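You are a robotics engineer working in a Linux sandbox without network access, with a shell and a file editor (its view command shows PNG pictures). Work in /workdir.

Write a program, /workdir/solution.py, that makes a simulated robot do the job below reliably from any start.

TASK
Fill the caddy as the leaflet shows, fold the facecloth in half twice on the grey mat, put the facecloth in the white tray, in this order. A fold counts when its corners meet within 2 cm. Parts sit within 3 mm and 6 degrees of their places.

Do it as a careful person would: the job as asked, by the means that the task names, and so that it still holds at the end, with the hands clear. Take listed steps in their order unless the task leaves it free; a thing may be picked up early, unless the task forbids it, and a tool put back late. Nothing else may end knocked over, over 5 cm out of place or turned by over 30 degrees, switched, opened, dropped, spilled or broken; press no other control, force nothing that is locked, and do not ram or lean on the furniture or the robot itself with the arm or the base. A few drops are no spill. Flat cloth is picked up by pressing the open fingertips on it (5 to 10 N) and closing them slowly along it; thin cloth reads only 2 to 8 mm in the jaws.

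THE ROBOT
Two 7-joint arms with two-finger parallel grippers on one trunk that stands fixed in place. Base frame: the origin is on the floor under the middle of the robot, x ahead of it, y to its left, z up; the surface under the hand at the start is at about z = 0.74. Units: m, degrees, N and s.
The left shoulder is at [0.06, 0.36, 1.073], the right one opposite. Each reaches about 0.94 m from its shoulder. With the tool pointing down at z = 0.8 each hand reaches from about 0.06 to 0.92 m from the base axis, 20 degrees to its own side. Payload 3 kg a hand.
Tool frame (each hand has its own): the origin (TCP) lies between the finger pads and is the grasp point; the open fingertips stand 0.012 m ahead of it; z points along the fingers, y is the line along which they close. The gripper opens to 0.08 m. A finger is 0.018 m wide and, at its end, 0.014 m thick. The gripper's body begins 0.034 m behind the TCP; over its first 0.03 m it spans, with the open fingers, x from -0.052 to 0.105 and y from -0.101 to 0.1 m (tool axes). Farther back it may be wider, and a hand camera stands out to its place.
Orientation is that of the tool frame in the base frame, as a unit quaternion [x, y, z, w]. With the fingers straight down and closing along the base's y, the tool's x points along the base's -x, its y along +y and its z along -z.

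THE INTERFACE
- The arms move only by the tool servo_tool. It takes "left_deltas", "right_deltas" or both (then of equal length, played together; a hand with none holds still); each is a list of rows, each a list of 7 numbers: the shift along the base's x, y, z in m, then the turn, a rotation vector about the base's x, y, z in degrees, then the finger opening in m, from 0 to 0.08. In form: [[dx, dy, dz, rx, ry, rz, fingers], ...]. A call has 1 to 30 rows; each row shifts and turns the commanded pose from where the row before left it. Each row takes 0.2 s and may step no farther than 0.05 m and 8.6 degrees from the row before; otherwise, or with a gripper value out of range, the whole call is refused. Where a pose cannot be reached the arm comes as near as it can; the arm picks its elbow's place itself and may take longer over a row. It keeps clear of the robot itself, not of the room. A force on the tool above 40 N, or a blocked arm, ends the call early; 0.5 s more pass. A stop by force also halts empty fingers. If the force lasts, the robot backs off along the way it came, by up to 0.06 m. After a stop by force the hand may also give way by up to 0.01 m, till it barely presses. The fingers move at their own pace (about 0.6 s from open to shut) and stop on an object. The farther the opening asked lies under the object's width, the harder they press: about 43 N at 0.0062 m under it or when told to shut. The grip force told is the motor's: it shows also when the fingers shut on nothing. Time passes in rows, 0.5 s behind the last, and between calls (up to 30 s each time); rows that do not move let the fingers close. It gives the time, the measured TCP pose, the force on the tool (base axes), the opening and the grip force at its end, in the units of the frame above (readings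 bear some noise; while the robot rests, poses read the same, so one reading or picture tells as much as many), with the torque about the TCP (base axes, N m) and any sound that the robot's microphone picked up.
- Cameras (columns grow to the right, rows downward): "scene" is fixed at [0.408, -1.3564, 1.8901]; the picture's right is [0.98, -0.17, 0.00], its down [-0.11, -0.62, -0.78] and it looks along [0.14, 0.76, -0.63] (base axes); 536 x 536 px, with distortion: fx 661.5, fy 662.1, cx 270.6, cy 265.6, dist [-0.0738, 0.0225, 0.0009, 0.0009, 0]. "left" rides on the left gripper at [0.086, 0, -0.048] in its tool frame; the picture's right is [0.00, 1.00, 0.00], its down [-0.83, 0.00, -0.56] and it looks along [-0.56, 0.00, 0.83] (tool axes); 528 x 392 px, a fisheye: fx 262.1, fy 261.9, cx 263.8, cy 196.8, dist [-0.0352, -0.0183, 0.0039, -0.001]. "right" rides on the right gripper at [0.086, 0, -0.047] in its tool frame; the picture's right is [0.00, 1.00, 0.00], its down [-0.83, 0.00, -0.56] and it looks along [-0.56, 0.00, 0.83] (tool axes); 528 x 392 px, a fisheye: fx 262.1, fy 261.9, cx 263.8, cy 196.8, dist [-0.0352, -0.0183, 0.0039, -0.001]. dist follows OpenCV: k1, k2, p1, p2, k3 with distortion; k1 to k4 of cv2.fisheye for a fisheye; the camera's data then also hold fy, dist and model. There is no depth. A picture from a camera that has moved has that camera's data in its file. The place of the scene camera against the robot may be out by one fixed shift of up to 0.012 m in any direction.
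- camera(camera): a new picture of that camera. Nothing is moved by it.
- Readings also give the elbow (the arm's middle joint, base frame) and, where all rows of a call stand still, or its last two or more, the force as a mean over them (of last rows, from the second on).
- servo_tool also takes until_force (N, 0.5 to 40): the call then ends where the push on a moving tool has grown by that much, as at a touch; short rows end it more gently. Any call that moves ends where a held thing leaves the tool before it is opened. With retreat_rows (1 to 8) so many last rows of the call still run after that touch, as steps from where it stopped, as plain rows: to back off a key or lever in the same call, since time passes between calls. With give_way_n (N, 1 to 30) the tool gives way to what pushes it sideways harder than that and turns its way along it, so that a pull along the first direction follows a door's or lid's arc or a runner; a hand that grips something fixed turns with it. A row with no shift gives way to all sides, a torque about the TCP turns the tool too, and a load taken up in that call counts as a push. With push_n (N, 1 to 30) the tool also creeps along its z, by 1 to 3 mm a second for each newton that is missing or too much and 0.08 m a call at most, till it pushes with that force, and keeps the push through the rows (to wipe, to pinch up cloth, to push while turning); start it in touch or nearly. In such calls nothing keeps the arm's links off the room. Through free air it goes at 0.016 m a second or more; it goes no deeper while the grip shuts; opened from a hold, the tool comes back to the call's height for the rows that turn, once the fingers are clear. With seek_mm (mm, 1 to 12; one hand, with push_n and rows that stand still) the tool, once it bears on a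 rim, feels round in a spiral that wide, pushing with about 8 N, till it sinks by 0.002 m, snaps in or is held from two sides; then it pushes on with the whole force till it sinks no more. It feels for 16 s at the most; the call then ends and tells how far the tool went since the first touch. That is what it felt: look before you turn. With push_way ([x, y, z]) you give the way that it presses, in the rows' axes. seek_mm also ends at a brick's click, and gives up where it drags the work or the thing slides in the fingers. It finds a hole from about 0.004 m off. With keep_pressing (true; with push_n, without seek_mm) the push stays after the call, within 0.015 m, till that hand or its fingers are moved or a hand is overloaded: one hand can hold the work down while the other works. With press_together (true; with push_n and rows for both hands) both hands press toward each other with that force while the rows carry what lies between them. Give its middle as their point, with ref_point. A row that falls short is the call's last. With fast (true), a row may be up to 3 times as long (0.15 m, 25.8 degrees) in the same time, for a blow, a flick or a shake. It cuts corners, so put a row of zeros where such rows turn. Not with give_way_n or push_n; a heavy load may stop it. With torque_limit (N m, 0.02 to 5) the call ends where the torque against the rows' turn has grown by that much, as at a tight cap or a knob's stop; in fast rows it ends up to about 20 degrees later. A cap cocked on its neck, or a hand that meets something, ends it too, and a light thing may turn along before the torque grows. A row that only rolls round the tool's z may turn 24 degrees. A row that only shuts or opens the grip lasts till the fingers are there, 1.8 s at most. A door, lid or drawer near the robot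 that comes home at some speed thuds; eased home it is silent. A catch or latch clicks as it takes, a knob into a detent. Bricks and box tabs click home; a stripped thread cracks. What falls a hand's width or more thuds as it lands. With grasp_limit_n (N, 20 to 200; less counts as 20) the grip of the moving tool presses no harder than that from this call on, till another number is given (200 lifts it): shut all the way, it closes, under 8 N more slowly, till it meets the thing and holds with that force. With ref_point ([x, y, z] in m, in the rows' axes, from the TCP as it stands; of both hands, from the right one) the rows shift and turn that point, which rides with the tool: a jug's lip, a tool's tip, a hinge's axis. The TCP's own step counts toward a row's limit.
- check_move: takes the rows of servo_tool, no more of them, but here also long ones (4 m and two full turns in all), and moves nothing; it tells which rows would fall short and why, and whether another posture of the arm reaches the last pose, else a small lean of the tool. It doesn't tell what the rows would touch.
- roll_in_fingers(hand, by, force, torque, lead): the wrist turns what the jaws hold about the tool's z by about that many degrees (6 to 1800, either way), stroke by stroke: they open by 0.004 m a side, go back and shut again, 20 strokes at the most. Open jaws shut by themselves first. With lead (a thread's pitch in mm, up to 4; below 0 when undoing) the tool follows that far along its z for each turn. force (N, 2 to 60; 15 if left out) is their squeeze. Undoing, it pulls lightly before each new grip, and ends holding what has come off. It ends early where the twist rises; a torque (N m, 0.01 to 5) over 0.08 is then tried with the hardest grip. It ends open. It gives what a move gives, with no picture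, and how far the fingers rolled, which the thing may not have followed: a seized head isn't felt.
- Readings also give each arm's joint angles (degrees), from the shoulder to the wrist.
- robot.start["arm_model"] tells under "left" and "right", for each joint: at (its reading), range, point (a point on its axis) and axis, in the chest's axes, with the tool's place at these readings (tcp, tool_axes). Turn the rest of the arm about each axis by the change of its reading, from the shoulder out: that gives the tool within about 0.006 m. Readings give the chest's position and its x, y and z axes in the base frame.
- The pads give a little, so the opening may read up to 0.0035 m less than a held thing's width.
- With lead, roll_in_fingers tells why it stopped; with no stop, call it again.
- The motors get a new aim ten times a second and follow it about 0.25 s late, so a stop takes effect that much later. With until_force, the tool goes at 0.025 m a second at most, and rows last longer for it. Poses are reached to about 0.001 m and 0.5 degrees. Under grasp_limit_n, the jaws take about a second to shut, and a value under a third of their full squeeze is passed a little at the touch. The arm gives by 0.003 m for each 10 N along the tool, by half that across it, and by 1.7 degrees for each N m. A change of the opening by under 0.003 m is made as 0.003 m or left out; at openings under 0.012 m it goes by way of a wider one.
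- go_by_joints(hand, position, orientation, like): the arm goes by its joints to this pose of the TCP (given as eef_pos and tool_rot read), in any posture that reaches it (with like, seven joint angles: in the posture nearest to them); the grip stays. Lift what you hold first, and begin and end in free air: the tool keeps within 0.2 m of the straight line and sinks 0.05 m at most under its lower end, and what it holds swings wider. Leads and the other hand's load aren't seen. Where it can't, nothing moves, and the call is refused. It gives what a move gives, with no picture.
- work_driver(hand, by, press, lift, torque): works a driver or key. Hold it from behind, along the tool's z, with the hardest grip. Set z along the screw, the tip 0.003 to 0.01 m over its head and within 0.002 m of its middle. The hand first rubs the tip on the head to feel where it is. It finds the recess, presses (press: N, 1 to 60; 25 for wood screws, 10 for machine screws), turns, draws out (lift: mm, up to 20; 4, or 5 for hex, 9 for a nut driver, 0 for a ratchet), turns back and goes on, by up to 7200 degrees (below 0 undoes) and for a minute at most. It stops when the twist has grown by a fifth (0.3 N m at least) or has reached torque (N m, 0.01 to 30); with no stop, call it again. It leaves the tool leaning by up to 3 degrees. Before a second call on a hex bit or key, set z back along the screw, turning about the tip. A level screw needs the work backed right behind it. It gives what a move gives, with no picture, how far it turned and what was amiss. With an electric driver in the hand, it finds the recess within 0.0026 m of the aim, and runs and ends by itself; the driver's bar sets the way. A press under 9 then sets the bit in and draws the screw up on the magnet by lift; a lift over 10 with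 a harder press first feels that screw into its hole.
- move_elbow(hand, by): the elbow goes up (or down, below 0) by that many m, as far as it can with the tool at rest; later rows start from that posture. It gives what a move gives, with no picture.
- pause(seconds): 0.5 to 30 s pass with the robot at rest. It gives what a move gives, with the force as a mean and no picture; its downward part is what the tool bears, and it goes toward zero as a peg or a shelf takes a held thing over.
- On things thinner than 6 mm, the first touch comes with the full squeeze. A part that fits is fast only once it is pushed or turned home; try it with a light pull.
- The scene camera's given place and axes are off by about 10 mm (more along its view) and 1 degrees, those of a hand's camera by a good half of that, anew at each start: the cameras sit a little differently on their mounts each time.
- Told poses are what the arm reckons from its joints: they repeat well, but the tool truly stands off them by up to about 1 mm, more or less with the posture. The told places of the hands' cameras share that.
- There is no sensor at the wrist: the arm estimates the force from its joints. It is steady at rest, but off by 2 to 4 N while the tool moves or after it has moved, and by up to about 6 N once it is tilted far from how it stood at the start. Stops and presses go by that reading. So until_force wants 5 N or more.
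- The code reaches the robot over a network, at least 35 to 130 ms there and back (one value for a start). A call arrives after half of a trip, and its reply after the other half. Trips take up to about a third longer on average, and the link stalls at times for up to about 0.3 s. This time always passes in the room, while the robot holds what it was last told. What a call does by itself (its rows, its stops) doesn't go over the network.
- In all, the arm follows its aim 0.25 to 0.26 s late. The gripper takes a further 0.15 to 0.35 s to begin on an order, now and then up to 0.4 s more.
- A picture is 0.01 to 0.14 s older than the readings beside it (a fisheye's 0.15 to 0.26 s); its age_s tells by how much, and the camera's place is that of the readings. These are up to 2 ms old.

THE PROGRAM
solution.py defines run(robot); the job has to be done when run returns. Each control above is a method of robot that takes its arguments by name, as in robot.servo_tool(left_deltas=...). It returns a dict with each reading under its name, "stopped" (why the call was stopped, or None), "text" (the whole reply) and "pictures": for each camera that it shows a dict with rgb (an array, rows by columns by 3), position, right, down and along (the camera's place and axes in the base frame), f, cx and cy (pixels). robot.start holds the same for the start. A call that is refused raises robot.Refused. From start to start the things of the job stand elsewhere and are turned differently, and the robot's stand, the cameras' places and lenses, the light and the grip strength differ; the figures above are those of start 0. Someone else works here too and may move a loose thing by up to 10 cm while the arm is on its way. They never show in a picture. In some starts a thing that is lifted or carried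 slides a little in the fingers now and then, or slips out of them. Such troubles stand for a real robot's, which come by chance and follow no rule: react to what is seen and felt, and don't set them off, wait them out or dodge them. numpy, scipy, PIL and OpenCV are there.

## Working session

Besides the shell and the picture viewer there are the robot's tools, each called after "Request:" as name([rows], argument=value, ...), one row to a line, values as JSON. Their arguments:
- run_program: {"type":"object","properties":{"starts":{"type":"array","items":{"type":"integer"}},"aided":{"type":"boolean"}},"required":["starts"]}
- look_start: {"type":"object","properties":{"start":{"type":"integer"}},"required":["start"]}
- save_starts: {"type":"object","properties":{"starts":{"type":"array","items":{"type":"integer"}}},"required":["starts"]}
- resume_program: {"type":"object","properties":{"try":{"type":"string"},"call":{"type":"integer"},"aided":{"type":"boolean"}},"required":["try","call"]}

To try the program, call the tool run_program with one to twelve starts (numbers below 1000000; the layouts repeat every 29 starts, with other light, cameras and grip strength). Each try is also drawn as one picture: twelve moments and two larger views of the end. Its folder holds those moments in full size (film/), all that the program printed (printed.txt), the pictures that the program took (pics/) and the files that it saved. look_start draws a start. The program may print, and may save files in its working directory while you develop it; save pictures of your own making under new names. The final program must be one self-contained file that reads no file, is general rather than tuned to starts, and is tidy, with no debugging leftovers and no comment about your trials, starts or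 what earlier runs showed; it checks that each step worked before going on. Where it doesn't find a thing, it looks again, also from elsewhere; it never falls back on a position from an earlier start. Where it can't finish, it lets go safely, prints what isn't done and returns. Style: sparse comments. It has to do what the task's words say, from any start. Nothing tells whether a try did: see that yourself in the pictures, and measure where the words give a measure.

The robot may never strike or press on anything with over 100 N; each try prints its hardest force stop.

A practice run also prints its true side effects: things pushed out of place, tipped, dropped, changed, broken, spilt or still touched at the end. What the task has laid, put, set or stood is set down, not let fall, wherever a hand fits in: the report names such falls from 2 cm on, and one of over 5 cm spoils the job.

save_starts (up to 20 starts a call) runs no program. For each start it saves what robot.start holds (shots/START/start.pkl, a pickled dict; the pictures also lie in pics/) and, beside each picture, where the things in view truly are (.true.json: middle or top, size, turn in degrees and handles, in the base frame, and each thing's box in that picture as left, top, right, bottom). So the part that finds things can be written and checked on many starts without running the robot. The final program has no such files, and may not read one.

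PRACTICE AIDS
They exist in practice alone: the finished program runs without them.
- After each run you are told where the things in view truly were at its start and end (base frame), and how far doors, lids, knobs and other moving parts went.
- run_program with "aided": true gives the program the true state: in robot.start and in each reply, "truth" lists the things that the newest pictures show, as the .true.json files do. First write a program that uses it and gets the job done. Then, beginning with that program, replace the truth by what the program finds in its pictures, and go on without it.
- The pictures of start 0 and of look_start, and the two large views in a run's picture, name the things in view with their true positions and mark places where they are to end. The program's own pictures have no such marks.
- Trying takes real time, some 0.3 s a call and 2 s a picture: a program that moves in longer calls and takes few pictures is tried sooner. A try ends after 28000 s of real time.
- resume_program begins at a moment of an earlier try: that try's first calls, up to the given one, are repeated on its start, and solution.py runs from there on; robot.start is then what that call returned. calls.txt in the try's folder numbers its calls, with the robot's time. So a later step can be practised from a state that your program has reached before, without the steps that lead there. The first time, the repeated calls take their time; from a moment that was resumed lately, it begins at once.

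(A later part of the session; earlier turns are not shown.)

```bash
cd /workdir && sed -n 1,420p solution.py
```

```text
"""Fill the manicure caddy, fold the facecloth twice on the mat and lay it in the tray."""
import contextlib
from typing import NamedTuple

import cv2
import numpy as np
from scipy.optimize import least_squares
from scipy.spatial.transform import Rotation as Rot

TABLE = 0.74
HANDS = ('left', 'right')
SIDE = {'left': 1, 'right': -1}
UP = np.array([0.0, 0.0, 1.0])

# Mean and spread of log(R/G), log(B/G) and log brightness, relative to the table top.
COLOURS = {
    'pink': ((0.0, 0.0, -0.15), (0.04, 0.04, 0.45)),
    'white': ((-0.13, -0.03, 0.0), (0.04, 0.045, 0.45)),
    'grey': ((-0.19, 0.045, -0.6), (0.045, 0.04, 0.35)),
    'cloth': ((0.02, 0.33, -0.7), (0.05, 0.08, 0.45)),
    'violet': ((0.12, 0.56, -0.6), (0.07, 0.09, 0.6)),
    'blue': ((-0.48, 0.31, -0.55), (0.14, 0.08, 0.45)),
    'teal': ((-0.58, -0.05, -0.8), (0.16, 0.07, 0.6)),
    'wood': ((0.06, -0.39, -0.55), (0.05, 0.08, 0.5)),
    'yellow': ((0.04, -0.8, -0.6), (0.06, 0.2, 0.45)),
    'red': ((0.5, -0.39, -0.95), (0.08, 0.1, 0.45)),
    'amber': ((0.29, -0.28, -1.25), (0.08, 0.16, 0.35)),
    'black': ((-0.1, -0.03, -1.8), (0.12, 0.1, 0.4)),
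}

# Pockets in the caddy's frame: u, v, size, depth (mm).
POCKETS = {
    'bottle': (-85, 32, 30.7, 12), 'jar': (-22, 30, 50.8, 12), 'block': (40, 32, (25.8, 25.8), 16),
    'tub': (88, 32, 36.7, 12), 'bowl': (-75, -34, 46.4, 9), 'dropper': (-10, -36, 25.7, 12),
    'brush': (62, -34, (70.9, 25), 6),
}

# Convex pieces from the foot up: surface, z0, z1, size and, if it tapers, size at z1 (mm; a pair is a box).
SHAPES = {
    'bottle': [('blue', 1.1, 18.5, 29.9), ('white', 18.5, 45.3, 29.9), ('blue', 45.3, 55.4, 29.9),
               ('blue', 55.4, 62.6, 29.9, 19.2), ('white', 62.6, 83.6, 19.2), ('white', 83.6, 85.5, 19.2, 16)],
    'jar': [('glass', 0.2, 49.7, 49.7), ('cotton', 3, 31.7, 41.1), ('light', 31.7, 31.7, 41.1)],
    'block': [('violet', 0.8, 84.1, (25, 25)), ('top', 84.1, 84.1, (25, 25))],
    'tub': [('yellow', 0.7, 15.4, 36), ('white', 15.4, 37.4, 36.6), ('yellow', 37.4, 39.8, 36),
            ('white', 39.8, 50.6, 37.2), ('top', 50.6, 50.6, 37.2)],
    'bowl': [('glaze', 2.9, 14.3, 44.8), ('glaze', 14.3, 33.5, 44.8, 56), ('teal', 33.5, 33.5, 56),
             ('top', 35.5, 35.5, 52.3)],
    'dropper': [('amber', 2.3, 15.1, 25.3), ('label', 15.1, 35.1, 25.3), ('amber', 35.1, 43.8, 25.5, 15.5),
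                ('black', 43.8, 53.6, 15.5), ('black', 53.6, 68.3, 9.4)],
    'brush': [('red', 0.5, 12.3, (69.7, 23.4)), ('tufts', 12.3, 24, (64, 19))],
    'lid': [('wood', 0, 6.9, 43), ('wood', 6.9, 12.7, 51.8), ('top', 12.7, 12.7, 51.8), ('wood', 12.7, 25.7, 13.9),
            ('top', 25.7, 25.7, 13.9)],
    'caddy': [('wood', 1.8, 23.1, (235.2, 134.7))]
    + [('dark', 23.1, 23.1, size, size, (u, v)) for u, v, size, _ in POCKETS.values()],
    'mat': [('grey', 0, 0, (339.4, 359.1, 15))],
    'tray': [('white', 0, 28, (197, 197, 12), (200, 200, 12))],
}


def unit(v):
    return np.asarray(v, float) / np.linalg.norm(v)


def at(p, z):
    return np.array([p[0], p[1], z])


def spin(degrees):
    return Rot.from_euler('z', degrees, degrees=True)


def heading(degrees):
    return np.array([np.cos(np.radians(degrees)), np.sin(np.radians(degrees))])


def bearing(v):
    return np.degrees(np.arctan2(v[1], v[0]))


def wrap(angle, period=360):
    return (angle + period / 2) % period - period / 2


def section(size):
    """Outline of a circle, a box or a box with rounded corners, in mm."""
    if np.isscalar(size):
        return heading(np.arange(0, 360, 7.5)).T * size / 2
    radius = size[2] if len(size) > 2 else 0
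    half = np.array(size[:2]) / 2 - radius
    arcs = [half * sign + radius * heading(90 * k + np.linspace(0, 90, 5 if radius else 1)).T
            for k, sign in enumerate([(1, 1), (-1, 1), (-1, -1), (1, -1)])]
    return np.vstack(arcs)


class Piece:
    def __init__(self, surface, z0, z1, size0, size1=None, middle=(0, 0)):
        self.surface = surface
        self.rings = np.array([np.c_[section(s) + middle, np.full(len(section(s)), z)]
                               for s, z in ((size0, z0), (size1 or size0, z1))]) / 1000


class Thing:
    """A rigid thing: its pieces, the middle of its foot, its attitude and how deep it is sunk in a pocket."""

    def __init__(self, name, p=(0, 0, TABLE), q=None, sunk=0.0):
        self.name, self.sunk = name, sunk
        self.pieces = [Piece(*row) for row in SHAPES[name]]
        self.p = np.array(p, float)
        self.q = Rot.identity() if q is None else q
        self.corners = np.vstack([piece.rings.reshape(-1, 3) for piece in self.pieces])
        self.height = self.corners[:, 2].max()
        self.radius = np.hypot(*self.corners[:, :2].T).max()
        size = SHAPES[name][0][3]
        self.period = 0 if np.isscalar(size) else 90 if size[0] == size[1] else 180
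        self.support = 0.0

    def world(self, points):
        return points @ self.q.as_matrix().T + self.p

    def copy(self):
        return Thing(self.name, self.p, self.q, self.sunk)

    def exposed(self, piece):
        """The corners of a piece above the pocket's rim, with more points along long edges, which a lens bends."""
        rings = np.maximum(piece.rings, [-1, -1, self.sunk])
        following = np.roll(rings, -1, axis=1)
        count = int(np.linalg.norm(following - rings, axis=2).max() / 0.015) + 1
        return np.vstack([(rings + (following - rings) * k / count).reshape(-1, 3) for k in range(count)])

    def points(self):
        return self.world(self.corners)

    def place(self, middle, q):
        self.p, self.q = middle - q.apply(UP) * self.height / 2, q

    def take_pose(self, other):
        self.p, self.q, self.sunk, self.support = other.p, other.q, other.sunk, other.support

    @property
    def middle(self):
        return self.p + self.q.apply(UP) * self.height / 2

    @property
    def yaw(self):
        return bearing(self.q.apply([1, 0, 0]))

    @property
    def tilt(self):
        return np.degrees(np.arccos(np.clip(self.q.apply(UP)[2], -1, 1)))


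# How far a fit may move a thing: shifts (m) along and turns (degrees) about three axes.
ON_TABLE = (0.02, 0.02, 0, 0, 0, 15)
FREE = (0.01, 0.01, 0.01, 15, 15, 15)


def log_colour(rgb):
    logs = np.log(rgb + 4)
    return np.stack([logs[..., 0] - logs[..., 1], logs[..., 2] - logs[..., 1], logs.mean(-1)], -1)


def colour_odds(colour):
    """How well colours, relative to the table top, agree with each known one."""
    return {name: np.exp(-0.5 * (((colour - mean) / spread) ** 2).sum(-1).clip(0, 60)).astype(np.float32)
            for name, (mean, spread) in COLOURS.items()}


def sample(image, uv, how=cv2.INTER_LINEAR):
    flat = uv.reshape(-1, 2).astype(np.float32)
    count = len(flat)
    maps = np.resize(flat, (-(-max(count, 1) // 1024), 1024, 2))
    out = cv2.remap(image, maps, None, how)
    return out.reshape(-1, *image.shape[2:])[:count].reshape(uv.shape[:-1] + image.shape[2:])


def box_corners(x, y, z):
    return np.array([[a, b, c] for a in x for b in y for c in z], float)


def finger_corners(opening, side):
    half = opening / 2
    tip = box_corners((-0.012, 0.012), (half - 0.001, half + 0.016), (-0.01, 0.013))
    root = box_corners((-0.013, 0.013), (half + 0.004, half + 0.028), (-0.034, -0.008))
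    return np.vstack([tip, root]) * [1, side, 1]


class Eye:
    """A hand camera: the error of its mount and the colour in which it sees the table."""

    def __init__(self):
        self.error = np.zeros(6)
        self.table = None

    def set(self, error, views):
        self.error = np.array(error, float)
        for view in views:
            view.aim()


class View:
    """One fisheye picture."""

    def __init__(self, picture, eye, tool, opening):
        self.picture, self.eye, self.tool, self.opening = picture, eye, tool, opening
        self.rgb = picture['rgb'].astype(np.float32)
        left, _, right = np.linalg.svd(np.array([picture[k] for k in ('right', 'down', 'along')]).T)
        self.told_axes = left @ right
        self.aim()
        if eye.table is None:
            eye.table = self.table_colour()
        odds = colour_odds(log_colour(cv2.GaussianBlur(self.rgb, (0, 0), 0.7)) - eye.table)
        total = sum(odds.values()) + 1e-6
        self.share = {name: value / total for name, value in odds.items()}
        self.share.update(dict.fromkeys(('light', 'tufts', 'dark'), self.share['white']))
        self.share['grey'] += self.share['white']

    def aim(self):
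        self.axes = self.told_axes @ Rot.from_rotvec(self.eye.error[3:]).as_matrix()
        self.p = np.array(self.picture['position']) + self.told_axes @ self.eye.error[:3]
        self.known_clear = None

    def project(self, points):
        q = (points - self.p) @ self.axes
        k = self.picture['dist']
        r = np.hypot(q[..., 0], q[..., 1]) + 1e-12
        t = np.minimum(np.arctan2(r, q[..., 2]), 1.6)
        t2 = t * t
        scale = t * (1 + t2 * (k[0] + t2 * (k[1] + t2 * (k[2] + t2 * k[3])))) / r
        return np.stack([self.picture['f'] * scale * q[..., 0] + self.picture['cx'],
                         self.picture['fy'] * scale * q[..., 1] + self.picture['cy']], -1)

    def table_colour(self):
        """The colour that, taken for the table top's, best explains all that is seen there, whatever the cast."""
        x, y = np.meshgrid(np.arange(0.56, 0.88, 0.004), np.arange(-0.3, 0.3, 0.004) + self.p[1])
        rgb = sample(cv2.GaussianBlur(self.rgb, (0, 0), 1.5), self.project(np.stack([x, y, 0 * x + TABLE], -1)))
        colour = log_colour(rgb.reshape(-1, 3))
        guesses = colour[::53]
        odds = colour_odds(colour[::11] - guesses[:, None])
        table = guesses[(np.log(sum(odds.values()) + 0.01).mean(1) + 0.2 * odds['pink'].mean(1)).argmax()]
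        return np.median(colour[(abs(colour - table) < (0.06, 0.08, 0.8)).all(1)], 0)

    def fill(self, canvas, points, value):
        hull = cv2.convexHull(self.project(points).astype(np.float32))
        cv2.fillConvexPoly(canvas, np.round(hull * 16).astype(np.int32), value, shift=4)

    @property
    def clear(self):
        if self.known_clear is None:
            self.known_clear = self.clear_part()
        return self.known_clear

    def clear_part(self):
        """Pixels within the lens that the gripper doesn't hide."""
        rows, columns = np.indices(self.rgb.shape[:2])
        inside = np.hypot(columns - self.picture['cx'], rows - self.picture['cy']) < 0.95 * self.picture['f']
        clear = (inside & (rows > 2) & (rows < 0.88 * len(rows))).astype(np.uint8)
        for side in (1, -1):
            self.fill(clear, self.tool[0] + self.tool[1].apply(finger_corners(self.opening, side)), 0)
        return clear

    def paint(self, things):
        """Number of the piece seen at each pixel, and the list of pieces with their things."""
        canvas = np.zeros(self.clear.shape, np.uint8)
        pieces = [(None, None)]
        for thing in sorted(things, key=lambda t: (t.radius < 0.1, -np.linalg.norm((t.p - self.p)[:2]))):
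            for piece in thing.pieces:
                self.fill(canvas, thing.world(thing.exposed(piece)), len(pieces))
                pieces.append((thing, piece))
        return canvas, pieces

    def shows(self, thing, others):
        """Whether most of a thing would be in sight."""
        canvas, pieces = self.paint([thing, *others])
        seen = np.array([owner is thing for owner, _ in pieces])[canvas] & (self.clear > 0)
        return seen.sum() > max(0.8 * (self.paint([thing])[0] > 0).sum(), 300)

    def contour(self, thing, piece):
        """Points along the outline of a piece: in its own frame, in the picture, and their outward normals."""
        points = thing.exposed(piece)
        uv = self.project(thing.world(points))
        corners = points[cv2.convexHull(uv.astype(np.float32), returnPoints=False)[:, 0]]
        corners = np.vstack([corners, corners[:1]])
        outline = self.project(thing.world(corners))
        along = np.r_[0, np.cumsum(np.linalg.norm(np.diff(outline, axis=0), axis=1))]
        steps = np.arange(1, along[-1] - 1, max(3, along[-1] / 150))
        before, local, after = (np.stack([np.interp(steps + d, along, c) for c in corners.T], -1) for d in (-1, 0, 1))
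        a, b, c = (self.project(thing.world(points)) for points in (before, local, after))
        length = np.linalg.norm(c - a, axis=1)
        normal = (c - a)[:, ::-1] * [1, -1] / (length[:, None] + 1e-9)
        smooth = length > 0.95 * (np.linalg.norm(b - a, axis=1) + np.linalg.norm(c - b, axis=1))
        return local[smooth], b[smooth], normal[smooth]

    def edges(self, thing, scene, reach):
        """Edges found near the outline of a thing: its points, where they are seen, normals, number sought."""
        canvas, pieces = scene
        surfaces = np.array([piece.surface if piece else '' for _, piece in pieces])
        found, sought = [], 0
        for number, (owner, piece) in enumerate(pieces):
            if owner is not thing or piece.surface in ('tufts', 'cotton') or (
                    reach > 3 and piece.surface not in self.share):
                continue
            local, uv, normal = self.contour(thing, piece)
            inner, outer = (sample(canvas, uv + d * normal, cv2.INTER_NEAREST) for d in (-1.5, 2))
            keep = (inner == number) & (outer != number)
            keep &= (surfaces[outer] != piece.surface) | ((reach <= 3) & (outer < number - 1))
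            for d in (-3, 3):
                keep &= sample(self.clear, uv + d * normal, cv2.INTER_NEAREST) > 0
            if keep.any():
                local, uv, normal = local[keep], uv[keep], normal[keep]
                offset, good = self.step_along(uv, normal, piece.surface, reach)
                found.append(np.c_[local, uv + normal * offset[:, None], normal][good])
                sought += len(uv)
        found = np.vstack(found) if found else np.zeros((0, 7))
        return found[:, :3], found[:, 3:5], found[:, 5:7], sought

    def step_along(self, uv, normal, surface, reach):
        """Distance along each normal to an edge, and whether it is a clear one. From afar, colours tell which."""
        s = np.arange(-reach - 4, reach + 4.1, 0.5)
        lines = uv[:, None] + normal[:, None] * s[:, None]
        across = normal[:, None, ::-1] * [1, -1]
        rgb = sum(sample(self.rgb, lines + d * across, cv2.INTER_CUBIC) for d in (-1, 0, 1)) / 3
        slope = np.linalg.norm(rgb[:, 5:-9] - rgb[:, 9:-5], axis=-1) / np.sqrt(rgb[:, 7:-7].mean(-1).clip(0) + 20)
        merit = slope[:, 1:-1] * (slope[:, 1:-1] >= slope[:, :-2]) * (slope[:, 1:-1] >= slope[:, 2:])
        if reach > 3 and surface == 'dark':
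            level = np.log(rgb.mean(-1).clip(1))
            merit *= (level[:, 11:-5] - level[:, 5:-11] > 0.08) * sample(self.share['wood'], lines[:, 13:-3])
        elif reach > 3:
            level = sample(self.share[surface], lines)
            merit *= level[:, 3:-13] - level[:, 13:-3] > 0.4
        rows = np.arange(len(uv))
        best = (merit * (1 - 0.5 * (s[8:-8] / reach) ** 2)).argmax(1)
        a, b, c = (slope[rows, best + d] for d in (0, 1, 2))
        return s[best + 8] + 0.25 * (a - c) / np.minimum(a - 2 * b + c, -1e-6), merit[rows, best] > 0.6


def support(thing, views, others=()):
    """The share of a thing's visible outline that lies on edges."""
    hits = sought = 0
    for view in views:
        pixels = np.clip(0.18 / np.linalg.norm(thing.middle - view.p), 1, 2)
        local, uv, normal, count = view.edges(thing, view.paint([thing, *others]), 2 if pixels < 1.3 else 3)
        hits += (abs(((view.project(thing.world(local)) - uv) * normal).sum(1)) < pixels).sum()
        sought += count
    return hits / max(sought, 25)


def fit(thing, views, slack, reaches=(6, 3, 2), others=(), eye=None, axes=Rot.identity()):
    """Move a thing (and an eye's mount) until its outline lies on the edges seen."""
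    scale = np.r_[slack[:3], np.radians(slack[3:]), np.repeat([0.01, 0.015], 3) * (eye is not None)]
    free = np.flatnonzero(scale)
    middle, q, mount = thing.middle, thing.q, eye.error if eye else None

    def apply(x):
        change = np.zeros(12)
        change[free] = x * scale[free]
        thing.place(middle + axes.apply(change[:3]), Rot.from_rotvec(axes.apply(change[3:6])) * q)
        if eye:
            eye.set(mount + change[6:], views)

    def residuals(x):
        apply(x)
        return np.concatenate([((view.project(thing.world(local)) - uv) * normal).sum(1)
                               for view, (local, uv, normal, _) in zip(views, matches)] + [x])

    def slopes(x):
        here = residuals(x)
        return np.stack([(residuals(x + d) - here) / 1e-4 for d in np.eye(len(x)) * 1e-4], 1)

    x = np.zeros(len(free))
    for reach in reaches:
        matches = [view.edges(thing, view.paint([thing, *others]), reach) for view in views]
        x = least_squares(residuals, x, slopes, loss='cauchy', f_scale=reach / 4, xtol=1e-3, ftol=1e-4, max_nfev=15).x
        apply(x)
    thing.support = support(thing, views, others)
    return thing.support


def probes(thing):
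    """Points on a thing's coloured faces and, with a negative weight, just beside it."""
    rows = []
    pieces = [piece for piece in thing.pieces if piece.surface in (*COLOURS, 'light', 'tufts')]
    widths = [np.ptp(piece.rings[1, :, 0]) for piece in pieces]
    count = 16 if thing.radius > 0.1 else 8
    for k, piece in enumerate(pieces):
        low, high = (spaced(ring, count) for ring in piece.rings)
        outward = high * [1, 1, 0] / np.linalg.norm(high[:, :2], axis=1)[:, None]
        if high[0, 2] - low[0, 2] > 0.005:
            rows += [(piece.surface, p * [0.9, 0.9, 1], n, 1) for p, n in zip((low + high) / 2, outward)]
        if max(widths[k + 1:], default=0) < widths[k] / 2:
            inset = min(0.012, np.linalg.norm(high[:, :2], axis=1).min() / 4)
            rows += [(piece.surface, p - n * inset, UP, 1) for p, n in zip(high, outward)]
            if widths[k] > 0.55 * max(widths):
                rows += [(piece.surface, p + n * 0.012, UP, -0.6) for p, n in zip(high, outward)]
    return rows


def spaced(ring, count):
    ring = np.vstack([ring, ring[:1]])
    along = np.r_[0, np.cumsum(np.linalg.norm(np.diff(ring, axis=0), axis=1))]
    return np.stack([np.interp(np.arange(count) * along[-1] / count, along, c) for c in ring.T], -1)


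def likeness(thing, views, places, q):
    """How well the colours seen agree with the thing being at each of the places, in one attitude or one each."""
    sums = {}
    turn = q.as_matrix()
    for surface, point, normal, sign in probes(thing):
        points = places + turn @ point
        total = sums.setdefault(surface, np.full((2, len(places)), [[0.05], [0.5]]))
        for view in views:
            ray = view.p - points
            uv = view.project(points)
            weight = ((ray * (turn @ normal)).sum(1) / np.linalg.norm(ray, axis=1)).clip(0)
            weight *= sample(view.clear, uv, cv2.INTER_NEAREST)
            share = sample(view.share[surface], uv)
            if surface == 'grey':
                share += sample(view.share['cloth'], uv)
            total += [sign * weight * share, weight * (sign > 0)]
    return np.exp(np.mean([np.log((a / b).clip(0) + 0.1) for a, b in sums.values()], 0)) - 0.1
```

```bash
cd /workdir && sed -n 420,880p solution.py
```

```text
def grid(low, high, step, z=TABLE):
    x, y = np.meshgrid(np.arange(low[0], high[0], step), np.arange(low[1], high[1], step))
    return np.c_[x.ravel(), y.ravel(), np.full(x.size, z)]


def search(thing, views, places, step, yaws=None):
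    """Stand the thing at the best of the places and yaws; gives its likeness there."""
    yaws = np.arange(0, thing.period or 1, 22.5) if yaws is None else np.array(yaws)
    for _ in range(2):
        scores = np.array([likeness(thing, views, places, spin(yaw)) for yaw in yaws])
        k, i = np.unravel_index(scores.argmax(), scores.shape)
        thing.p, thing.q = places[i], spin(yaws[k])
        places = grid(thing.p - 1.5 * step, thing.p + 1.6 * step, step / 3, thing.p[2])
        yaws = yaws[k] + (np.arange(-20, 21, 5) if len(yaws) > 1 else np.zeros(1))
    return scores.max()


def standing(thing, views, places, step, others=(), yaws=None):
    """The best fit of a thing that stands upright at one of the places."""
    fits = [Thing(thing.name)]
    for _ in range(6):
        guess = Thing(thing.name)
        if not len(places) or search(guess, views, places, step, yaws) < 0.25:
            break
        for turn in (0, 22, 45, -22) if thing.name == 'block' else (0,):
            fits.append(Thing(thing.name, guess.p, spin(turn) * guess.q))
            fit(fits[-1], views, ON_TABLE, (8, 5, 3, 2), others)
        if max(result.support for result in fits) > 0.7:
            break
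        places = places[np.linalg.norm(places - guess.p, axis=1) > 0.025]
    return max(fits, key=lambda result: result.support)


def fallen(thing, views, centre, reach, allowed, others, guesses):
    """The best fit of a thing in any attitude near a point."""
    random, count = np.random.default_rng(0), 30000
    middles = at(centre, TABLE + 0.04) + random.uniform(-1, 1, (count, 3)) * [reach, reach, 0.032]
    turns = Rot.from_quat(random.normal(size=(count, 4)))
    for spread in (1, 0.6, 0.35, 0.2, 0.1, 0):
        places = middles - turns.apply(UP) * thing.height / 2
        scores = likeness(thing, views, places, turns) * (gap(middles, others) > 0) * allowed(middles)
        best = np.argsort(-scores)[:100]
        pick = np.repeat(best, 30)
        middles = middles[pick] + random.normal(size=(len(pick), 3)) * 0.012 * spread
        found = [Thing(thing.name, places[i], turns[i]) for i in best[::12] if scores[i] > 0.25]
        turns = Rot.from_rotvec(random.normal(size=(len(pick), 3)) * 0.45 * spread) * turns[pick]
    fits = [*found, *guesses]
    for guess in fits:
        for reaches in ((10, 6, 4), (5, 3, 3, 2)):
            fit(guess, views, FREE, reaches, others)
    return max([thing.copy(), *fits], key=lambda result: result.support)


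def calibrate(eye, views, target, places, yaws, turns):
    """Find the target, and from its outline in several views the error of the camera's mount."""
    guesses = []
    for along in (0, -0.014, 0.014):
        eye.set([0, 0, along, 0, 0, 0], views)
        guesses.append((search(target, views[:3], places, 0.014, yaws), eye.error, target.copy()))
    _, error, guess = max(guesses, key=lambda result: result[0])
    fits = []
    for turn in turns:
        eye.set(error, views)
        turned = Thing(target.name, guess.p, spin(turn) * guess.q)
        fits.append((fit(turned, views, ON_TABLE, (18, 12, 7, 4, 2, 2), eye=eye), eye.error, turned))
    _, error, best = max(fits, key=lambda result: result[0])
    target.take_pose(best)
    eye.set(error, views)


class Trouble(Exception):
    """A step that didn't work."""


def attitude(yaw=0.0, pitch=0.0):
    """Fingers down and closing along y, then leaning away from the camera's side and turned about the vertical."""
    return Rot.from_euler('ZY', [yaw, -pitch], degrees=True) * Rot.from_quat([0, 1, 0, 0])


def leaning(q, towards, degrees):
    """The attitude q with the wrist moved over towards a level direction."""
    return Rot.from_rotvec(np.radians(degrees) * np.array([-towards[1], towards[0], 0])) * q


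def shoulder(hand):
    return np.array([0.06, 0.36 * SIDE[hand], 1.073])


def spare_reach(hand, p, q):
    fingers = q.apply(UP)
    wrist = p - 0.207 * fingers - shoulder(hand)
    along = (wrist * fingers).sum(-1)
    across = np.sqrt(np.maximum((wrist ** 2).sum(-1) - along ** 2, 0))
    return 0.708 - np.hypot(along, across - 0.088)


def yaw_of(hand, q):
    """The turn of a hand about the vertical, within the range of its wrist."""
    middle = -40 * SIDE[hand]
    return wrap(bearing(q.apply([0, 1, 0])) - 90 - middle) + middle


def turning(hand, start, end, least=1):
    """The number of steps of a turn that stays within the wrist's range, and the attitudes on its way."""
    rolled = max(abs(q.apply([0, 1, 0])[2]) for q in (start, end)) > 0.5
    turn = 0 if rolled or (end * start.inv()).magnitude() < 0.15 else yaw_of(hand, end) - yaw_of(hand, start)
    lean = (spin(-turn) * end * start.inv()).as_rotvec()
    angle = np.hypot(turn, np.degrees(np.linalg.norm(lean))) + 0.1 * abs(turn) * np.linalg.norm(lean)
    count = max(least, int(np.ceil(angle / 7.5 - 1e-6)))
    return count, [spin(turn * t) * Rot.from_rotvec(lean * t) * start for t in np.linspace(0, 1, count + 1)]


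class Arms:
    """Moves both hands through absolute poses and takes their pictures."""

    def __init__(self, robot):
        self.robot = robot
        self.state = robot.start
        self.aim = {hand: self.pose(hand) for hand in HANDS}
        self.asked = {hand: 0.08 for hand in HANDS}
        self.eyes = {hand: Eye() for hand in HANDS}

    def pose(self, hand):
        return np.array(self.state[hand + '_eef_pos']), Rot.from_quat(self.state[hand + '_tool_rot'])

    def opening(self, hand):
        return self.state[hand + '_opening']

    def call(self, control, **arguments):
        try:
            self.state = getattr(self.robot, control)(**arguments)
        except self.robot.Refused as refusal:
            self.aim = {hand: self.pose(hand) for hand in HANDS}
            raise Trouble(f'a move was refused ({refusal})') from None

    def look(self, hand):
        picture = self.robot.camera(camera=hand)['pictures'][hand]
        return View(picture, self.eyes[hand], self.pose(hand), self.opening(hand))

    def rows(self, paths, step, rest):
        rows = {hand: [] for hand in paths}
        for leg in zip(*paths.values()):
            starts, count = dict(self.aim), 1
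            for hand, (p, q, opening) in zip(paths, leg):
                p0, q0 = starts[hand]
                self.aim[hand] = p, q = p0 if p is None else np.array(p, float), q0 if q is None else q
                count = max(count, int(np.ceil(np.linalg.norm(p - p0) / step - 1e-6)), turning(hand, q0, q)[0])
                if opening is not None:
                    self.asked[hand] = float(np.clip(opening, 0, 0.08))
            for hand in paths:
                (p0, q0), (p, q) = starts[hand], self.aim[hand]
                way = turning(hand, q0, q, count)[1]
                rows[hand] += [[*((p - p0) / count), *(b * a.inv()).as_rotvec(degrees=True), self.asked[hand]]
                               for a, b in zip(way, way[1:])]
        return {hand: rows[hand] + [[0] * 6 + [self.asked[hand]]] * rest for hand in paths}

    def move(self, paths, step=0.04, rest=0, **options):
        """Follow waypoints (position, attitude, opening; None keeps it). Gives why it ended early, or None."""
        rows, halted = self.rows(paths, step, rest), False
        for i in range(0, len(rows[next(iter(paths))]), 30):
            self.call('servo_tool', **{hand + '_deltas': rows[hand][i:i + 30] for hand in paths}, **options)
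            halted = 'out of reach' in self.state['text']
            if halted or self.state['stopped']:
                break
        why, pushing = self.state['stopped'], 'push_n' in options
        for hand in paths:
            p, q = self.pose(hand)
            off, turned = np.linalg.norm(p - self.aim[hand][0]), (q * self.aim[hand][1].inv()).magnitude()
            free = np.linalg.norm(self.state[hand + '_contact_force']) < 5
            if not pushing and (off > (0.008 if halted else 0.02) or turned > 0.07):
                why = why or 'the arm fell short'
            if why or halted or pushing or (free and off > 0.0015):
                self.aim[hand] = (p, q)
        return why

    def go(self, hand, p=None, q=None, opening=None, **options):
        return self.move({hand: [(p, q, opening)]}, **options)

    def travel(self, paths, **options):
        why = self.move(paths, **options)
        if why:
            raise Trouble(why)

    def is_twisted(self, hand):
        """Whether the shoulder or the wrist has swung round towards the end of its range."""
        first, second, _, _, fifth, sixth, _ = self.state[hand + '_joint angles']
        return abs(first) > 100 or second < -30 or (abs(fifth) > 120 and sixth < 0)

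    def untwist(self, hand, p, q):
        self.call('go_by_joints', hand=hand, position=p.tolist(), orientation=q.as_quat().tolist(),
                  like=[0, 10, 0, 115, 0, 55, 0])
        self.aim[hand] = self.pose(hand)

    def shift(self, hand, by, **options):
        return self.go(hand, self.aim[hand][0] + by, **options)


# Ways to hold each thing: height of the grip over its foot, width there, turn of the hand against the thing,
# and how far from its middle (m, degrees).
GRIPS = {
    'bottle': [(0.076, 0.018, 0, 0)], 'jar': [(0.042, 0.05, 0, 0)], 'block': [(0.072, 0.025, 0, 0)],
    'tub': [(0.044, 0.037, 0, 0)], 'lid': [(0.029, 0.013, 0, 0)], 'dropper': [(0.055, 0.015, 0, 0)],
    'bowl': [(0.036, 0.056, 0, 0)],
    'brush': [(0.026, 0.066, 90, -0.004), (0.026, 0.021, 0, 0.021), (0.026, 0.021, 0, -0.021)],
}
FALLEN_GRIPS = {
    'bottle': [(0.048, 0.03, 0, 0)], 'jar': [(0.032, 0.05, 0, 0)], 'block': [(0.05, 0.025, 0, 0)],
    'tub': [(0.032, 0.037, 0, 0)], 'lid': [(0.014, 0.052, 0, 0)], 'dropper': [(0.032, 0.025, 0, 0)],
    'bowl': [(0.03, 0.054, 0, 0)], 'brush': [(0.014, 0.07, 90, 0)],
}


def hand_points(opening):
    """Points over the gripper, its camera, its fingers and the wrist, in the tool's frame."""
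    half = opening / 2
    parts = [((-0.022, 0.022), (-0.102, 0.102), -0.034), ((-0.033, 0.033), (-0.04, 0.04), -0.055),
             ((-0.053, -0.02), (-0.016, 0.016), -0.038), ((0.072, 0.108), (-0.016, 0.016), -0.042),
             ((0.02, 0.072), (-0.016, 0.016), -0.05)]
    for side in (1, -1):
        parts += [((-0.011, 0.011), (side * half, side * (half + 0.015)), 0.012),
                  ((-0.011, 0.011), (side * half, side * (half + 0.027)), -0.01)]
    faces = [box_corners(*(np.linspace(a, b, int(abs(b - a) / 0.012) + 2) for a, b in (x, y)), [z])
             for x, y, z in parts]
    wrist = [np.c_[heading(np.arange(0, 360, 30)).T * radius, np.full(12, z)]
             for radius, z in ((0.055, -0.09), (0.06, -0.13), (0.09, -0.17), (0.09, -0.22))]
    return np.vstack(faces + wrist)


def gap(points, things):
    """Distance from each point to the nearest of the things, below zero inside one."""
    nearest = np.ones(points.shape[:-1])
    for thing in things:
        local = (points - thing.p) @ thing.q.as_matrix()
        for piece in thing.pieces:
            half = np.ptp(piece.rings[0, :, :2], axis=0) / 2
            if thing.period:
                outside = abs(local[..., :2] - piece.rings[0, :, :2].mean(0)) - half
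                level = np.linalg.norm(outside.clip(0), axis=-1) + outside.max(-1).clip(None, 0)
            else:
                level = np.linalg.norm(local[..., :2], axis=-1) - half[0]
            above = local[..., 2] - piece.rings[1, 0, 2]
            distance = np.hypot(level.clip(0), above.clip(0)) + np.maximum(level, above).clip(None, 0)
            nearest = np.minimum(nearest, distance)
    return nearest


class Pose(NamedTuple):
    merit: float
    p: np.ndarray
    q: Rot
    room: float


def best_pose(hand, thing, grip, pitch, play, things, back):
    """The best way round for the hand to hold a thing where it is, with so much play between the fingers."""
    height, width, turn, offset = grip
    things = [other for other in things if np.linalg.norm(other.p - thing.p) < 0.2 + other.radius]
    yaws = turn + np.arange(0, 360, thing.period or 7.5)
    q = thing.q * Rot.from_euler('z', yaws[:, None], degrees=True) * attitude(0, pitch)
    usable = (abs(q.apply([0, 1, 0])[:, 2]) < 0.35) & (q.apply(UP)[:, 2] < -0.42)
    if not usable.any():
        return Pose(-9, thing.p, q[0], -1)
    yaws, q = yaws[usable], q[usable]
    p = thing.world(height * UP + offset * np.c_[heading(yaws).T, 0 * yaws])
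    p[:, 2] = np.maximum(p[:, 2], max(thing.points()[:, 2].min(), TABLE) + 0.0185)
    world = np.einsum('kij,nj->kni', q.as_matrix(), hand_points(min(width + play, 0.08))) + p[:, None]
    leaflet = (back + 0.7 * (world[..., 2] - TABLE) - world[..., 0]) * 0.8 + 0.01
    room = np.minimum(gap(world, things), np.minimum(leaflet, world[..., 2] - TABLE + 0.002)).min(1)
    camera, seen = p + q.apply([0.086, 0, -0.048]), thing.p + 0.02 * UP
    sight = gap(seen + (camera - seen)[:, None] * np.linspace(0.3, 0.9, 7)[:, None], things).min(1)
    closing = q.apply([0, 1, 0]).T
    yaws = wrap(bearing(closing) - 90 + 40 * SIDE[hand]) - 40 * SIDE[hand]
    wrist = SIDE[hand] * (yaws - bearing(thing.p - shoulder(hand)))
    spare = spare_reach(hand, p, q)
    merit = np.minimum(room, 0.008) * 3 + np.minimum(room, 0.02) + 0.2 * sight.clip(-0.01, 0.01) - 4e-5 * abs(wrist)
    merit += 20 * np.minimum(spare - 0.002, 0) + np.minimum(spare - 0.01, 0) - (wrist > 110) - (wrist < -195)
    merit -= 0.5 * closing[2] ** 2 + 0.1 * (1 + q.apply(UP)[:, 2]) ** 2
    best = merit.argmax()
    return Pose(merit[best], p[best], q[best], room[best])


def plan_transfer(hand, thing, goals, things, back, failed=()):
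    """Choose the grip and the hand's poses for taking a thing and standing it at one of the goals."""
    pitches = (0, 5, -5, 10, -10, 15, -15, 20) if thing.tilt < 3 else range(-140, 141, 10)
    plans = []
    for grip in GRIPS[thing.name] + FALLEN_GRIPS[thing.name] * int(thing.tilt > 20):
        for pitch in pitches:
            take = best_pose(hand, thing, grip, pitch, 0.024, things, back)
            repeats = sum(np.linalg.norm(take.p - pose.p) < 0.015 and (take.q * pose.q.inv()).magnitude() < 0.25
                          for pose in failed)
            merit = take.merit - 4e-4 * abs(pitch) - 0.2 * abs(grip[3]) - 0.03 * repeats
            for goal in goals if take.room > -0.01 or not plans else ():
                put = best_pose(hand, goal, grip, pitch, 0.012, things, back)
                plans.append((merit + put.merit, grip, take, put, goal))
    return max(plans, key=lambda plan: plan[0])[1:]


def seat_of(name, caddy):
    """The thing as it stands once it is in its place."""
    u, v, _, depth = POCKETS['jar' if name == 'lid' else name]
    foot = caddy.world(np.array([u, v, 24 - depth]) / 1000)
    if name == 'lid':
        return Thing(name, foot + 0.043 * UP, caddy.q, 0.0069)
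    return Thing(name, foot, caddy.q, depth / 1000)


CRUISE = 0.885
PLY = 0.005


class Bench:
    """What stands on the table, and how it is found."""

    def __init__(self, arms):
        self.arms = arms
        self.things = {name: Thing(name) for name in SHAPES}
        self.caddy, self.mat, self.tray = (self.things[name] for name in ('caddy', 'mat', 'tray'))
        self.found, self.seated = set(), []

    def others(self, *names):
        return [self.things[name] for name in self.things if name in self.found - {'mat', *names}]

    def back_edge(self):
        """How far ahead the table is known to be free of the leaflet."""
        return max(self.caddy.points()[:, 0].max(), self.mat.p[0] + 0.17) + 0.015

    def park(self, hand):
        arms = self.arms
        p, aside = arms.aim[hand][0], np.array([0.63, 0.5 * SIDE[hand], 1.0])
        if np.linalg.norm(p - aside) > 0.01:
            arms.move({hand: [(at(p, max(p[2], 0.93)), None, None), (aside, attitude(), 0.08)]})
        if arms.is_twisted(hand):
            arms.untwist(hand, aside, attitude())

    def let_go(self):
        """Lower whatever the hands still hold till it rests, and draw the open fingers back."""
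        arms = self.arms
        hands = [hand for hand in HANDS if arms.asked[hand] == 0]
        if hands:
            arms.move({hand: [(at(arms.aim[hand][0], TABLE + 0.025), None, None)] for hand in hands},
                      step=0.004, until_force=7)
            arms.move({hand: [(None, None, arms.opening(hand) + 0.02)] for hand in hands}, rest=4)
            arms.move({hand: [(arms.aim[hand][0] - arms.aim[hand][1].apply(0.06 * UP), None, None)] for hand in hands},
                      step=0.012)

    def view_from(self, hand, p, yaw=0, opening=0.08):
        """A picture from a pose, or from as near to it as the arm reaches."""
        p, q, now = np.array(p, float), attitude(yaw), self.arms.aim[hand][0]
        p[0] = min(p[0], self.back_edge() - 0.04) if 'caddy' in self.found else p[0]
        p -= unit(at(p - shoulder(hand), 0)) * max(0, 0.005 - spare_reach(hand, p, q))
        self.arms.move({hand: [(at(now, max(now[2], CRUISE)), None, None), (at(p, max(p[2], CRUISE)), q, opening),
                               (p, None, None)]}, rest=1)
        return self.arms.look(hand)

    def views_round(self, hand, centre, height, opening=0.08):
        return [self.view_from(hand, at(centre[:2] - heading(yaw) * 0.3 * (height - 0.8), height), yaw, opening)
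                for yaw in (60, 0, -60)]

    def locate(self, thing, views, centre, reach, least=0.55):
        """Look for a thing that stands near a point; gives whether it was found."""
        others, step = self.others(thing.name), 0.006 if thing.radius < 0.1 else 0.012
        places = grid(np.subtract(centre[:2], reach), np.add(centre[:2], reach), step)
        places[:, 2] = TABLE + PLY * (thing.radius < 0.1) * self.over_cloth(places)
        places = places[(gap(places + 0.004 * UP, others) > 0.006) & self.over_table(places)]
        result = standing(thing, views, places, step, others)
        if result.support > least:
            thing.take_pose(result)
            self.found.add(thing.name)
        return result.support > least

    def over_table(self, places):
        x, y, _ = (places - self.mat.p).T
        return (x > -0.185) & (x < 0.3) & (abs(y - 0.01) < 0.68)

    def over_cloth(self, places):
        return (abs(places - self.mat.p)[..., :2] < 0.135).all(-1)

    def survey(self):
        """Find everything, from other places too if the first pictures lack the mat, the tray or the caddy."""
        for look, wanted in ((self.survey_right, {'mat', 'tray'}), (self.survey_left, {'caddy'})):
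            for offset in np.array([(0, 0, 0), (0.03, -0.08, 0.03), (-0.03, 0.08, -0.03)]):
                if not wanted <= self.found:
                    look(offset)
            if not wanted <= self.found:
                raise Trouble(f'the {min(wanted - self.found)} was not found')
            self.park('right')

    def survey_right(self, offset):
        views = [self.view_from('right', p + offset, yaw) for p, yaw in
                 (((0.6, -0.22, 1.02), 0), ((0.68, -0.33, 0.98), 65), ((0.62, -0.02, 1.0), -55))]
        places = grid((0.6, -0.32), (0.86, 0.2), 0.014)
        search(self.mat, views, places, 0.014, [0])
        views += [self.view_from('right', at(self.mat.p + by, 0.91), yaw) for by, yaw in
                  (((-0.06, -0.1, 0), -25), ((-0.03, -0.16, 0), 60))]
        calibrate(self.arms.eyes['right'], views, self.mat, places, [0], [0])
        if self.mat.support > 0.3:
            self.found.add('mat')
            self.locate(self.tray, views, self.mat.p + (0.08, -0.4, 0), 0.18, 0.4)
            self.locate(self.things['lid'], views, self.mat.p + (0, -0.3, 0), (0.22, 0.38))

    def survey_left(self, offset):
        views = [self.view_from('left', p + offset, yaw) for p, yaw in
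                 (((0.68, 0.5, 1.0), -65), ((0.58, 0.34, 1.02), 0), ((0.68, 0.24, 1.0), 65))]
        places = grid((0.58, 0.0), (0.95, 0.62), 0.014)
        search(self.caddy, views, places, 0.014)
        views += [self.view_from('left', at(self.caddy.p + (-0.03, -0.01 * side, 0), 0.89), 65 * side)
                  for side in (1, 0, -1)]
        calibrate(self.arms.eyes['left'], views, self.caddy, places, None, [0, 180])
        if self.caddy.support > 0.6:
            self.found.add('caddy')
            for name in ('bottle', 'block', 'bowl', 'dropper', 'brush', 'tub', 'jar'):
                self.locate(self.things[name], views[:3], self.mat.p + (0, 0.35, 0), (0.22, 0.36))

    def track_caddy(self, views):
        """Fit the caddy where it was, or else search round there; what is in it goes along."""
        caddy, others = self.caddy.copy(), self.others('caddy')
        if fit(caddy, views, ON_TABLE, (6, 3, 2), others) < 0.5:
            places = grid(self.caddy.p - 0.13, self.caddy.p + 0.13, 0.012)
            yaws = self.caddy.yaw + np.arange(-45, 46, 15)
            caddy = standing(caddy, views, places, 0.012, self.others('caddy', *self.seated), yaws)
        if caddy.support < 0.5:
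            return False
        self.caddy.take_pose(caddy)
        for name in self.seated:
            self.things[name].take_pose(seat_of(name, caddy))
        return True

    def track_tray(self, views):
        """Fit the tray where it was, or else search round there, leaving aside what the cloth hides."""
        for view in views:
            view.known_clear = view.clear * (cv2.dilate(view.share['cloth'], np.ones((7, 7))) < 0.5)
        tray = self.tray.copy()
        if fit(tray, views, ON_TABLE, (8, 5, 3, 2)) > 0.5:
            self.tray.take_pose(tray)
        else:
            self.locate(self.tray, views, self.tray.p, 0.13, 0.4)

    def is_there(self, thing, view):
        """Fit a standing thing near where it is thought to be; gives whether it is there."""
        fits = [thing.copy(), thing.copy()]
        for guess, reaches in zip(fits, ((3, 3, 2), (10, 5, 3, 2))):
            fit(guess, [view], ON_TABLE, reaches, self.others(thing.name))
        guess = max(fits, key=lambda result: result.support)
        if guess.support < 0.45 or likeness(guess, [view], guess.p[None], guess.q)[0] < 0.2:
            return False
        thing.take_pose(guess)
        return True

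    def is_seated(self, thing, views):
        """Whether the pictures show a thing upright and all the way down in its place in the caddy."""
        seat, others = seat_of(thing.name, self.caddy), self.others(thing.name)
        fits = [Thing(thing.name, seat.p + rise * UP, seat.q, seat.sunk - rise) for rise in (0, seat.sunk)]
        for guess in fits:
            fit(guess, views, (0.002, 0.002, 0.003, 4, 6, 3), (4, 3, 2), others, axes=seat.q)
        seen = max(fits, key=lambda guess: guess.support + 0.05 * (guess is fits[0]))
        off = np.linalg.norm(seen.middle - seat.middle)
        if seen.support < 0.55 or off > 0.004 or seen.tilt > (10 if thing.name == 'brush' else 4.5):
            return False
        thing.take_pose(seat)
```

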